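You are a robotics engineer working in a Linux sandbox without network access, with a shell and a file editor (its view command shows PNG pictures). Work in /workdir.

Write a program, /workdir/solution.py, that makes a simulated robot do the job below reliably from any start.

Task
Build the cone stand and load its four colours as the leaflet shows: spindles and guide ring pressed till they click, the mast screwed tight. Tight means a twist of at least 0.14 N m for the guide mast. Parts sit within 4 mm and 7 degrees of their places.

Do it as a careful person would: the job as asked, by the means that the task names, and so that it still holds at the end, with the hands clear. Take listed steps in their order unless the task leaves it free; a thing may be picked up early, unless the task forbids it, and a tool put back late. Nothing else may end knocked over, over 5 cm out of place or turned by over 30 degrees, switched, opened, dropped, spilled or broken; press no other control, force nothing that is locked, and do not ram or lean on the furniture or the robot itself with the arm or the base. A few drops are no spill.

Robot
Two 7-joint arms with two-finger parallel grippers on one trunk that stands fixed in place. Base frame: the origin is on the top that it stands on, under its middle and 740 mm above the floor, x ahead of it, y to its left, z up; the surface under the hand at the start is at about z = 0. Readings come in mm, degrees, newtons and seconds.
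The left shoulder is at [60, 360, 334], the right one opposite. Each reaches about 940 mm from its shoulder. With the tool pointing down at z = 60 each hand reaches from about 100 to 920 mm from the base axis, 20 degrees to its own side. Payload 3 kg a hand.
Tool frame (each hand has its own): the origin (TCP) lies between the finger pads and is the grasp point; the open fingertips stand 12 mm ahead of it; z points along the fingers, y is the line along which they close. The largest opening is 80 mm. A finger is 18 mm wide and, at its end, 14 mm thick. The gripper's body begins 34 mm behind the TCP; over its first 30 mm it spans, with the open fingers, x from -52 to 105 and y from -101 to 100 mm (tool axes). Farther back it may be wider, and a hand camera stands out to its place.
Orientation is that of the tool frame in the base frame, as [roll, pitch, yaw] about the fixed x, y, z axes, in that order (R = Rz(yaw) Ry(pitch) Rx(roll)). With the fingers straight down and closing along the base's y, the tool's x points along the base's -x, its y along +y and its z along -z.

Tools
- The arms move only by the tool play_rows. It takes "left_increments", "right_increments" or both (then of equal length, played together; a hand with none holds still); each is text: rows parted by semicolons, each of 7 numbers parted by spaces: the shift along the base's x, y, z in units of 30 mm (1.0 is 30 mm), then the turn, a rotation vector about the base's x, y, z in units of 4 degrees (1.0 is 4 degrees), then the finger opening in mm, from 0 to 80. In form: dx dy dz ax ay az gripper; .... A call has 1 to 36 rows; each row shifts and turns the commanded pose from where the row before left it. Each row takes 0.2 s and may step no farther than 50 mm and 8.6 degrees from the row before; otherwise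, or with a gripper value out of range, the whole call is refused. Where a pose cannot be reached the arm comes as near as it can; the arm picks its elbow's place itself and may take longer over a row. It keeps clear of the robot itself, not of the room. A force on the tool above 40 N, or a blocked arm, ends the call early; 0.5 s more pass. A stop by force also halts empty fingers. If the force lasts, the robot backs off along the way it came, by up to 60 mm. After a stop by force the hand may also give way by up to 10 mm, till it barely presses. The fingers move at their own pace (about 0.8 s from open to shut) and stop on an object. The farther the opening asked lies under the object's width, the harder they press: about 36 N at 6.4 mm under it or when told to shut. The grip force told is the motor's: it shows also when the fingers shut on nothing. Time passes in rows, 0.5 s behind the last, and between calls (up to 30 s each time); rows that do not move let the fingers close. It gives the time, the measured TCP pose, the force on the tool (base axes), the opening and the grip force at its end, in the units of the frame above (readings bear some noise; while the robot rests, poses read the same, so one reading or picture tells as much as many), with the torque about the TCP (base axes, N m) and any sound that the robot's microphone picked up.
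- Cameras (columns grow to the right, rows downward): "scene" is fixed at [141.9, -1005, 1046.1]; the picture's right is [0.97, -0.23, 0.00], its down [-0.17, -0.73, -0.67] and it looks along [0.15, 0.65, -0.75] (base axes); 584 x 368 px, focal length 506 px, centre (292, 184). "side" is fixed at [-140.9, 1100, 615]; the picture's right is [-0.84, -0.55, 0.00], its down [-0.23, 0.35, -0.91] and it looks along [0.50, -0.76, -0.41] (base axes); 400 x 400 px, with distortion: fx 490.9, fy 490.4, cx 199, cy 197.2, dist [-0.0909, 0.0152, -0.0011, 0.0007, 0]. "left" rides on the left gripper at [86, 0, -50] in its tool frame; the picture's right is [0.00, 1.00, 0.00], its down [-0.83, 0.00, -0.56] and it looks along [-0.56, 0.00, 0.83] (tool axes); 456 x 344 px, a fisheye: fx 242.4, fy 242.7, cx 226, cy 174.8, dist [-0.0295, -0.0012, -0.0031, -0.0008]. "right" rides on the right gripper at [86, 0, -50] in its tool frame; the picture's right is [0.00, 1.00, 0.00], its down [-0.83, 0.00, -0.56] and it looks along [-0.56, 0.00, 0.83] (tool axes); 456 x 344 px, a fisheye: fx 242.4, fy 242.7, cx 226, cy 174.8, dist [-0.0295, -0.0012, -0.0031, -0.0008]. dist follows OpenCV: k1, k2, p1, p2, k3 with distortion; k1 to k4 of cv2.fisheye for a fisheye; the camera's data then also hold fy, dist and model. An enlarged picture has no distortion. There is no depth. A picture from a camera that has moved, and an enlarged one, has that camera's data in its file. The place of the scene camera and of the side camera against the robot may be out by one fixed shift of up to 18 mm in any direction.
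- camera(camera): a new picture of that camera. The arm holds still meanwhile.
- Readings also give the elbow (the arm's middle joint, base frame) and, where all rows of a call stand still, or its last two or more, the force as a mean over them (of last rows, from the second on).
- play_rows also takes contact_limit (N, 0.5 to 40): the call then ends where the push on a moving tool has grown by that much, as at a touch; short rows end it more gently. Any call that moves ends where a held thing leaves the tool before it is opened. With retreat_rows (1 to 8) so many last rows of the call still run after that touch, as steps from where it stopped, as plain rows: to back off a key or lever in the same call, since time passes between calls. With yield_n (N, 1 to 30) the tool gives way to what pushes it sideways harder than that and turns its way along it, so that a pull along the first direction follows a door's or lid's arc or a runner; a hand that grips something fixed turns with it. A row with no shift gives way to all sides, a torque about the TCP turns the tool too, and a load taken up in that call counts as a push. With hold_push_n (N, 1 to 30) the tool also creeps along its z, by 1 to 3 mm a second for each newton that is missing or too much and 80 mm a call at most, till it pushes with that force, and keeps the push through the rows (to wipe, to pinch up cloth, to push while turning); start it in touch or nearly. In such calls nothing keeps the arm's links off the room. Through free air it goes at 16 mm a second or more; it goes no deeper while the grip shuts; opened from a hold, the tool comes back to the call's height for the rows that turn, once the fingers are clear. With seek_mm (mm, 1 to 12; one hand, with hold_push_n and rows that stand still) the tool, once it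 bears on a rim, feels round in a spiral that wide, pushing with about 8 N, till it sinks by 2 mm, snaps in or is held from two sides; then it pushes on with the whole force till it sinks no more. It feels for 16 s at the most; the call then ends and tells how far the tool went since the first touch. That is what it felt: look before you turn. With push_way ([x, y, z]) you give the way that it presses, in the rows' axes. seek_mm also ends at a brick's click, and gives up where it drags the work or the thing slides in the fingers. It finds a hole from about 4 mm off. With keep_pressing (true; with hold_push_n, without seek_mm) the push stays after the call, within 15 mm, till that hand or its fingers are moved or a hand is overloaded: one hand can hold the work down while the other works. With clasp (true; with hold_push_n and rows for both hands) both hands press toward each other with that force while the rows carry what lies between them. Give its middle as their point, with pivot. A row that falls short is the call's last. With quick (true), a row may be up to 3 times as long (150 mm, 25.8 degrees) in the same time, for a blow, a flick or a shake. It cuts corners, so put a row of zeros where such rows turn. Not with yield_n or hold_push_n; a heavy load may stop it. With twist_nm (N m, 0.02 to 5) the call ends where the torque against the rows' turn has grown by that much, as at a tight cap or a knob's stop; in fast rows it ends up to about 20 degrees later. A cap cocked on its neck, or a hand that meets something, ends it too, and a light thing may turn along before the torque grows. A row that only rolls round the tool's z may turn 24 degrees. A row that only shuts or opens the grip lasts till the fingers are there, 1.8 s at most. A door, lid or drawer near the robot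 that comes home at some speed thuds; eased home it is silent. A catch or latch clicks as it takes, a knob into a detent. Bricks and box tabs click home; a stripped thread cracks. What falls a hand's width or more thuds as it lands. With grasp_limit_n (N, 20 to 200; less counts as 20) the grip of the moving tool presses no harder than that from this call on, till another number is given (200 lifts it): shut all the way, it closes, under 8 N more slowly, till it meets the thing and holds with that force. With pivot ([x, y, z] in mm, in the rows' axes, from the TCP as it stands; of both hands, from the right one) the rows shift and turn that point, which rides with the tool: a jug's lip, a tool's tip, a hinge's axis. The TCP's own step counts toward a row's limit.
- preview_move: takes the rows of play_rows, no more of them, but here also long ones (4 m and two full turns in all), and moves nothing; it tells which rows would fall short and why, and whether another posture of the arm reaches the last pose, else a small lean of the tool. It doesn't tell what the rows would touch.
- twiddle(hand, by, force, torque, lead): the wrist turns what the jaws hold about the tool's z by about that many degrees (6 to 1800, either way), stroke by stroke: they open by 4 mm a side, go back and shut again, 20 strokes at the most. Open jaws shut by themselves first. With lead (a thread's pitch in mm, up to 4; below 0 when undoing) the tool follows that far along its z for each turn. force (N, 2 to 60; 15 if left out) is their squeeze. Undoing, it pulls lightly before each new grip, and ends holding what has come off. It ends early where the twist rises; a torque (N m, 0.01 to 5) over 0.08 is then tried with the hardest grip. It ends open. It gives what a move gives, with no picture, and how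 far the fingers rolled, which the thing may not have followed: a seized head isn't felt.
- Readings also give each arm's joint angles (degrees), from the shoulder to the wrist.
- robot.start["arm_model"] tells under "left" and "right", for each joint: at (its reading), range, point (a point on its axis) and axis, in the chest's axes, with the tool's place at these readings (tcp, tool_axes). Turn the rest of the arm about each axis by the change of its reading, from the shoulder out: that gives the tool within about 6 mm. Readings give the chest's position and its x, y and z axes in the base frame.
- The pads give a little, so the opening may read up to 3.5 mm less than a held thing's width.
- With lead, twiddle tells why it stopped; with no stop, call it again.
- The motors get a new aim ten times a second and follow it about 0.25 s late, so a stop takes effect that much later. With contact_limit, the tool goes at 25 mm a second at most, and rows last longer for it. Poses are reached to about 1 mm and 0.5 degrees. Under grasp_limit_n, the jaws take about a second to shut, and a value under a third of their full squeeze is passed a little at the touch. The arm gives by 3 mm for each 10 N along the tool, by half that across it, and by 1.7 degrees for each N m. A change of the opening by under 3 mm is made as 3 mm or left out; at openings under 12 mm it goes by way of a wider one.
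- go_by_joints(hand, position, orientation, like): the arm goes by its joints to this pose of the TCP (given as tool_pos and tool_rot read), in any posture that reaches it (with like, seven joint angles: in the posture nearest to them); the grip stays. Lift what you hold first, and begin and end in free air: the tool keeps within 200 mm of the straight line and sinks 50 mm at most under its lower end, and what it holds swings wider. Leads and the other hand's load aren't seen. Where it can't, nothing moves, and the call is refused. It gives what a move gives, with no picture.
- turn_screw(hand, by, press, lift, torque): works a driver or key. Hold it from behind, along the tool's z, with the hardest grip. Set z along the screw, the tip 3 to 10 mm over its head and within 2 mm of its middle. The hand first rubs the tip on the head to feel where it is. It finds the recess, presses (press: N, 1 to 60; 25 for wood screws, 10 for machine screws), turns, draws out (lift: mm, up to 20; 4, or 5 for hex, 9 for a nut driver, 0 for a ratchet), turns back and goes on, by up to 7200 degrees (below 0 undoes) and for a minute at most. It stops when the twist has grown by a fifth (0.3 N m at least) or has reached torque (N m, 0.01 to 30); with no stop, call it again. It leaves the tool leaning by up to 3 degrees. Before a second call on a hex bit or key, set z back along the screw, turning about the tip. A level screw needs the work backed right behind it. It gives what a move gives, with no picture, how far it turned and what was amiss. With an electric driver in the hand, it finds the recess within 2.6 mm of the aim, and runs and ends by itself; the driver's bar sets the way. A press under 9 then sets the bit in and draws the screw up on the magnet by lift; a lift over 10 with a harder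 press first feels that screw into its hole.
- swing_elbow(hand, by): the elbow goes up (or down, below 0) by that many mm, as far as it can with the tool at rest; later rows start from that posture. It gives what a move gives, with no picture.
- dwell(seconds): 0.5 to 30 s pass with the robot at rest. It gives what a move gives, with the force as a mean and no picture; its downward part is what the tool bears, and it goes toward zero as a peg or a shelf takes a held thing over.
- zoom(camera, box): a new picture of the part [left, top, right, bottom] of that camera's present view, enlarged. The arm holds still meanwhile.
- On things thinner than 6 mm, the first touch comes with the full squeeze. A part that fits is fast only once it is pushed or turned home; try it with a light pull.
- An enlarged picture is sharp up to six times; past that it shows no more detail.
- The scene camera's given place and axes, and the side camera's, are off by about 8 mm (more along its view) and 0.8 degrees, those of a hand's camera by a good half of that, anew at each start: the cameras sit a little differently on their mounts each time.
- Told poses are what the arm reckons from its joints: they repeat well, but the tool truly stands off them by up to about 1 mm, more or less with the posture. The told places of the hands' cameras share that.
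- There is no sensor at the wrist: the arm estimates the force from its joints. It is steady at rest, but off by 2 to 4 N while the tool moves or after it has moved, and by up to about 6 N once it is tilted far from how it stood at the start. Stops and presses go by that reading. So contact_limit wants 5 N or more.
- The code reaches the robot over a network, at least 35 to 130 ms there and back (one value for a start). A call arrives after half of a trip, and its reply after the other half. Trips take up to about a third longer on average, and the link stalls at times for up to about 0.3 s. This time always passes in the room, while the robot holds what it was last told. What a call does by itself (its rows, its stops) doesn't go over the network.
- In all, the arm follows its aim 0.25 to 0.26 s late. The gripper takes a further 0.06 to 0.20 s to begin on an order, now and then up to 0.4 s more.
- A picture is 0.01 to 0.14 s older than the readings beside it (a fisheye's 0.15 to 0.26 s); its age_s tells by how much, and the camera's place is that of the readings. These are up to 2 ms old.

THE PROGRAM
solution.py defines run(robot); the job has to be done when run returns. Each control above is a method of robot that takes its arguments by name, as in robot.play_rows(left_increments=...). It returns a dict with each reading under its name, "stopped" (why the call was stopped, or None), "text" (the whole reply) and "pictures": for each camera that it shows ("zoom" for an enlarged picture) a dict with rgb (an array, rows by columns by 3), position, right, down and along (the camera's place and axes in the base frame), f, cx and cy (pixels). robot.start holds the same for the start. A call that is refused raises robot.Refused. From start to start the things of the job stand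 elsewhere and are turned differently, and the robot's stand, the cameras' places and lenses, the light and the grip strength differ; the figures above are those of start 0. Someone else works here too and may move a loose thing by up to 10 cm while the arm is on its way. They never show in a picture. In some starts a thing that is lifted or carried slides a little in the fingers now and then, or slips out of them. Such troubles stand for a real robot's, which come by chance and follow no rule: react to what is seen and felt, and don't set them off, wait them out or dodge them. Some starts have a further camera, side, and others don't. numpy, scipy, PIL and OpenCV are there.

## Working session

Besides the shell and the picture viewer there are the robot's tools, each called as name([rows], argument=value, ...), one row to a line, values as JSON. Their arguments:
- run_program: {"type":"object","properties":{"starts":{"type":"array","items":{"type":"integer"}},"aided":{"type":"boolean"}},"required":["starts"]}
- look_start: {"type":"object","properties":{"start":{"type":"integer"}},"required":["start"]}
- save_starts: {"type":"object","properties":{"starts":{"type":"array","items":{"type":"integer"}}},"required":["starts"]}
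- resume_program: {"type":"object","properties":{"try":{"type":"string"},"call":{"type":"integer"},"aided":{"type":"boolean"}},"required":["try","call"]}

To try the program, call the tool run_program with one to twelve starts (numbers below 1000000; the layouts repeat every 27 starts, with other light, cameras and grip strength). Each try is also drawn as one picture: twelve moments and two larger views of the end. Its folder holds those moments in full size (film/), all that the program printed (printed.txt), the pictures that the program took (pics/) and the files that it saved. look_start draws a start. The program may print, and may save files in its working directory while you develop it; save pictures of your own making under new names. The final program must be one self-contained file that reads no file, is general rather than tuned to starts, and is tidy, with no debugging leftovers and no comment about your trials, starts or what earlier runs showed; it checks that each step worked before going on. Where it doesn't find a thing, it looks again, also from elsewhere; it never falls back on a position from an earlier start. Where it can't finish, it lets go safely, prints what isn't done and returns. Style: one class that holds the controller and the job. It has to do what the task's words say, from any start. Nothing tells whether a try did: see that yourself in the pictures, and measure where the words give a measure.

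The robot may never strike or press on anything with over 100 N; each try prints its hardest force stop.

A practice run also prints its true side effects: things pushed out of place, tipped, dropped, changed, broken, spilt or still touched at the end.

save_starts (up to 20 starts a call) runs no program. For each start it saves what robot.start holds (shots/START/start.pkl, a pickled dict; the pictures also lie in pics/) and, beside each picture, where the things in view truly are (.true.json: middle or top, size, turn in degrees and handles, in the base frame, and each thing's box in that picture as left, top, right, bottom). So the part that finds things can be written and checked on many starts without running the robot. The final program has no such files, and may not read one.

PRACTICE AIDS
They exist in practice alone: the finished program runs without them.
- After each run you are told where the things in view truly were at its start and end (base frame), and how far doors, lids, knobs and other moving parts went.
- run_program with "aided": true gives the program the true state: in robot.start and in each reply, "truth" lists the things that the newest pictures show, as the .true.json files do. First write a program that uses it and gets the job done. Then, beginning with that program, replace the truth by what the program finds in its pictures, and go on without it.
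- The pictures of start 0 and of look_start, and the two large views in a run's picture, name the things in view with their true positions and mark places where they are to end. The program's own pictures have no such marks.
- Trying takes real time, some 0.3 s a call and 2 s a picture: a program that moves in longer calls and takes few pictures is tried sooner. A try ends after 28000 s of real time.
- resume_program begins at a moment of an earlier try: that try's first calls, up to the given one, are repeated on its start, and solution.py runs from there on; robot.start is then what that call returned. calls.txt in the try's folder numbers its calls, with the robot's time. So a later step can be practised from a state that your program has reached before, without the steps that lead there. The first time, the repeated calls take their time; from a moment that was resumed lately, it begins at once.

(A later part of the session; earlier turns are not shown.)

View /workdir/runs/065_start214/film.png

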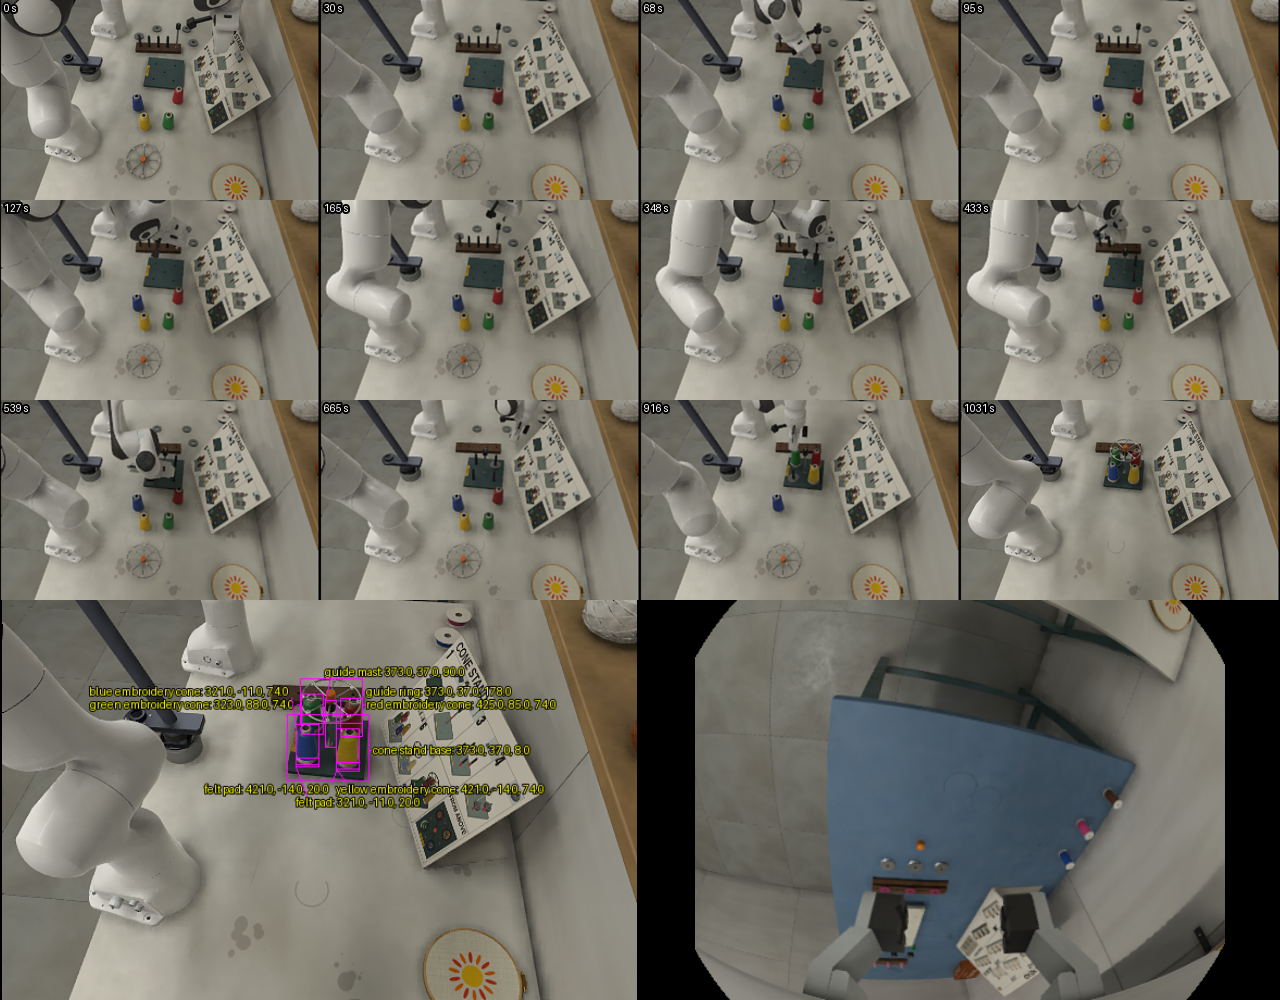

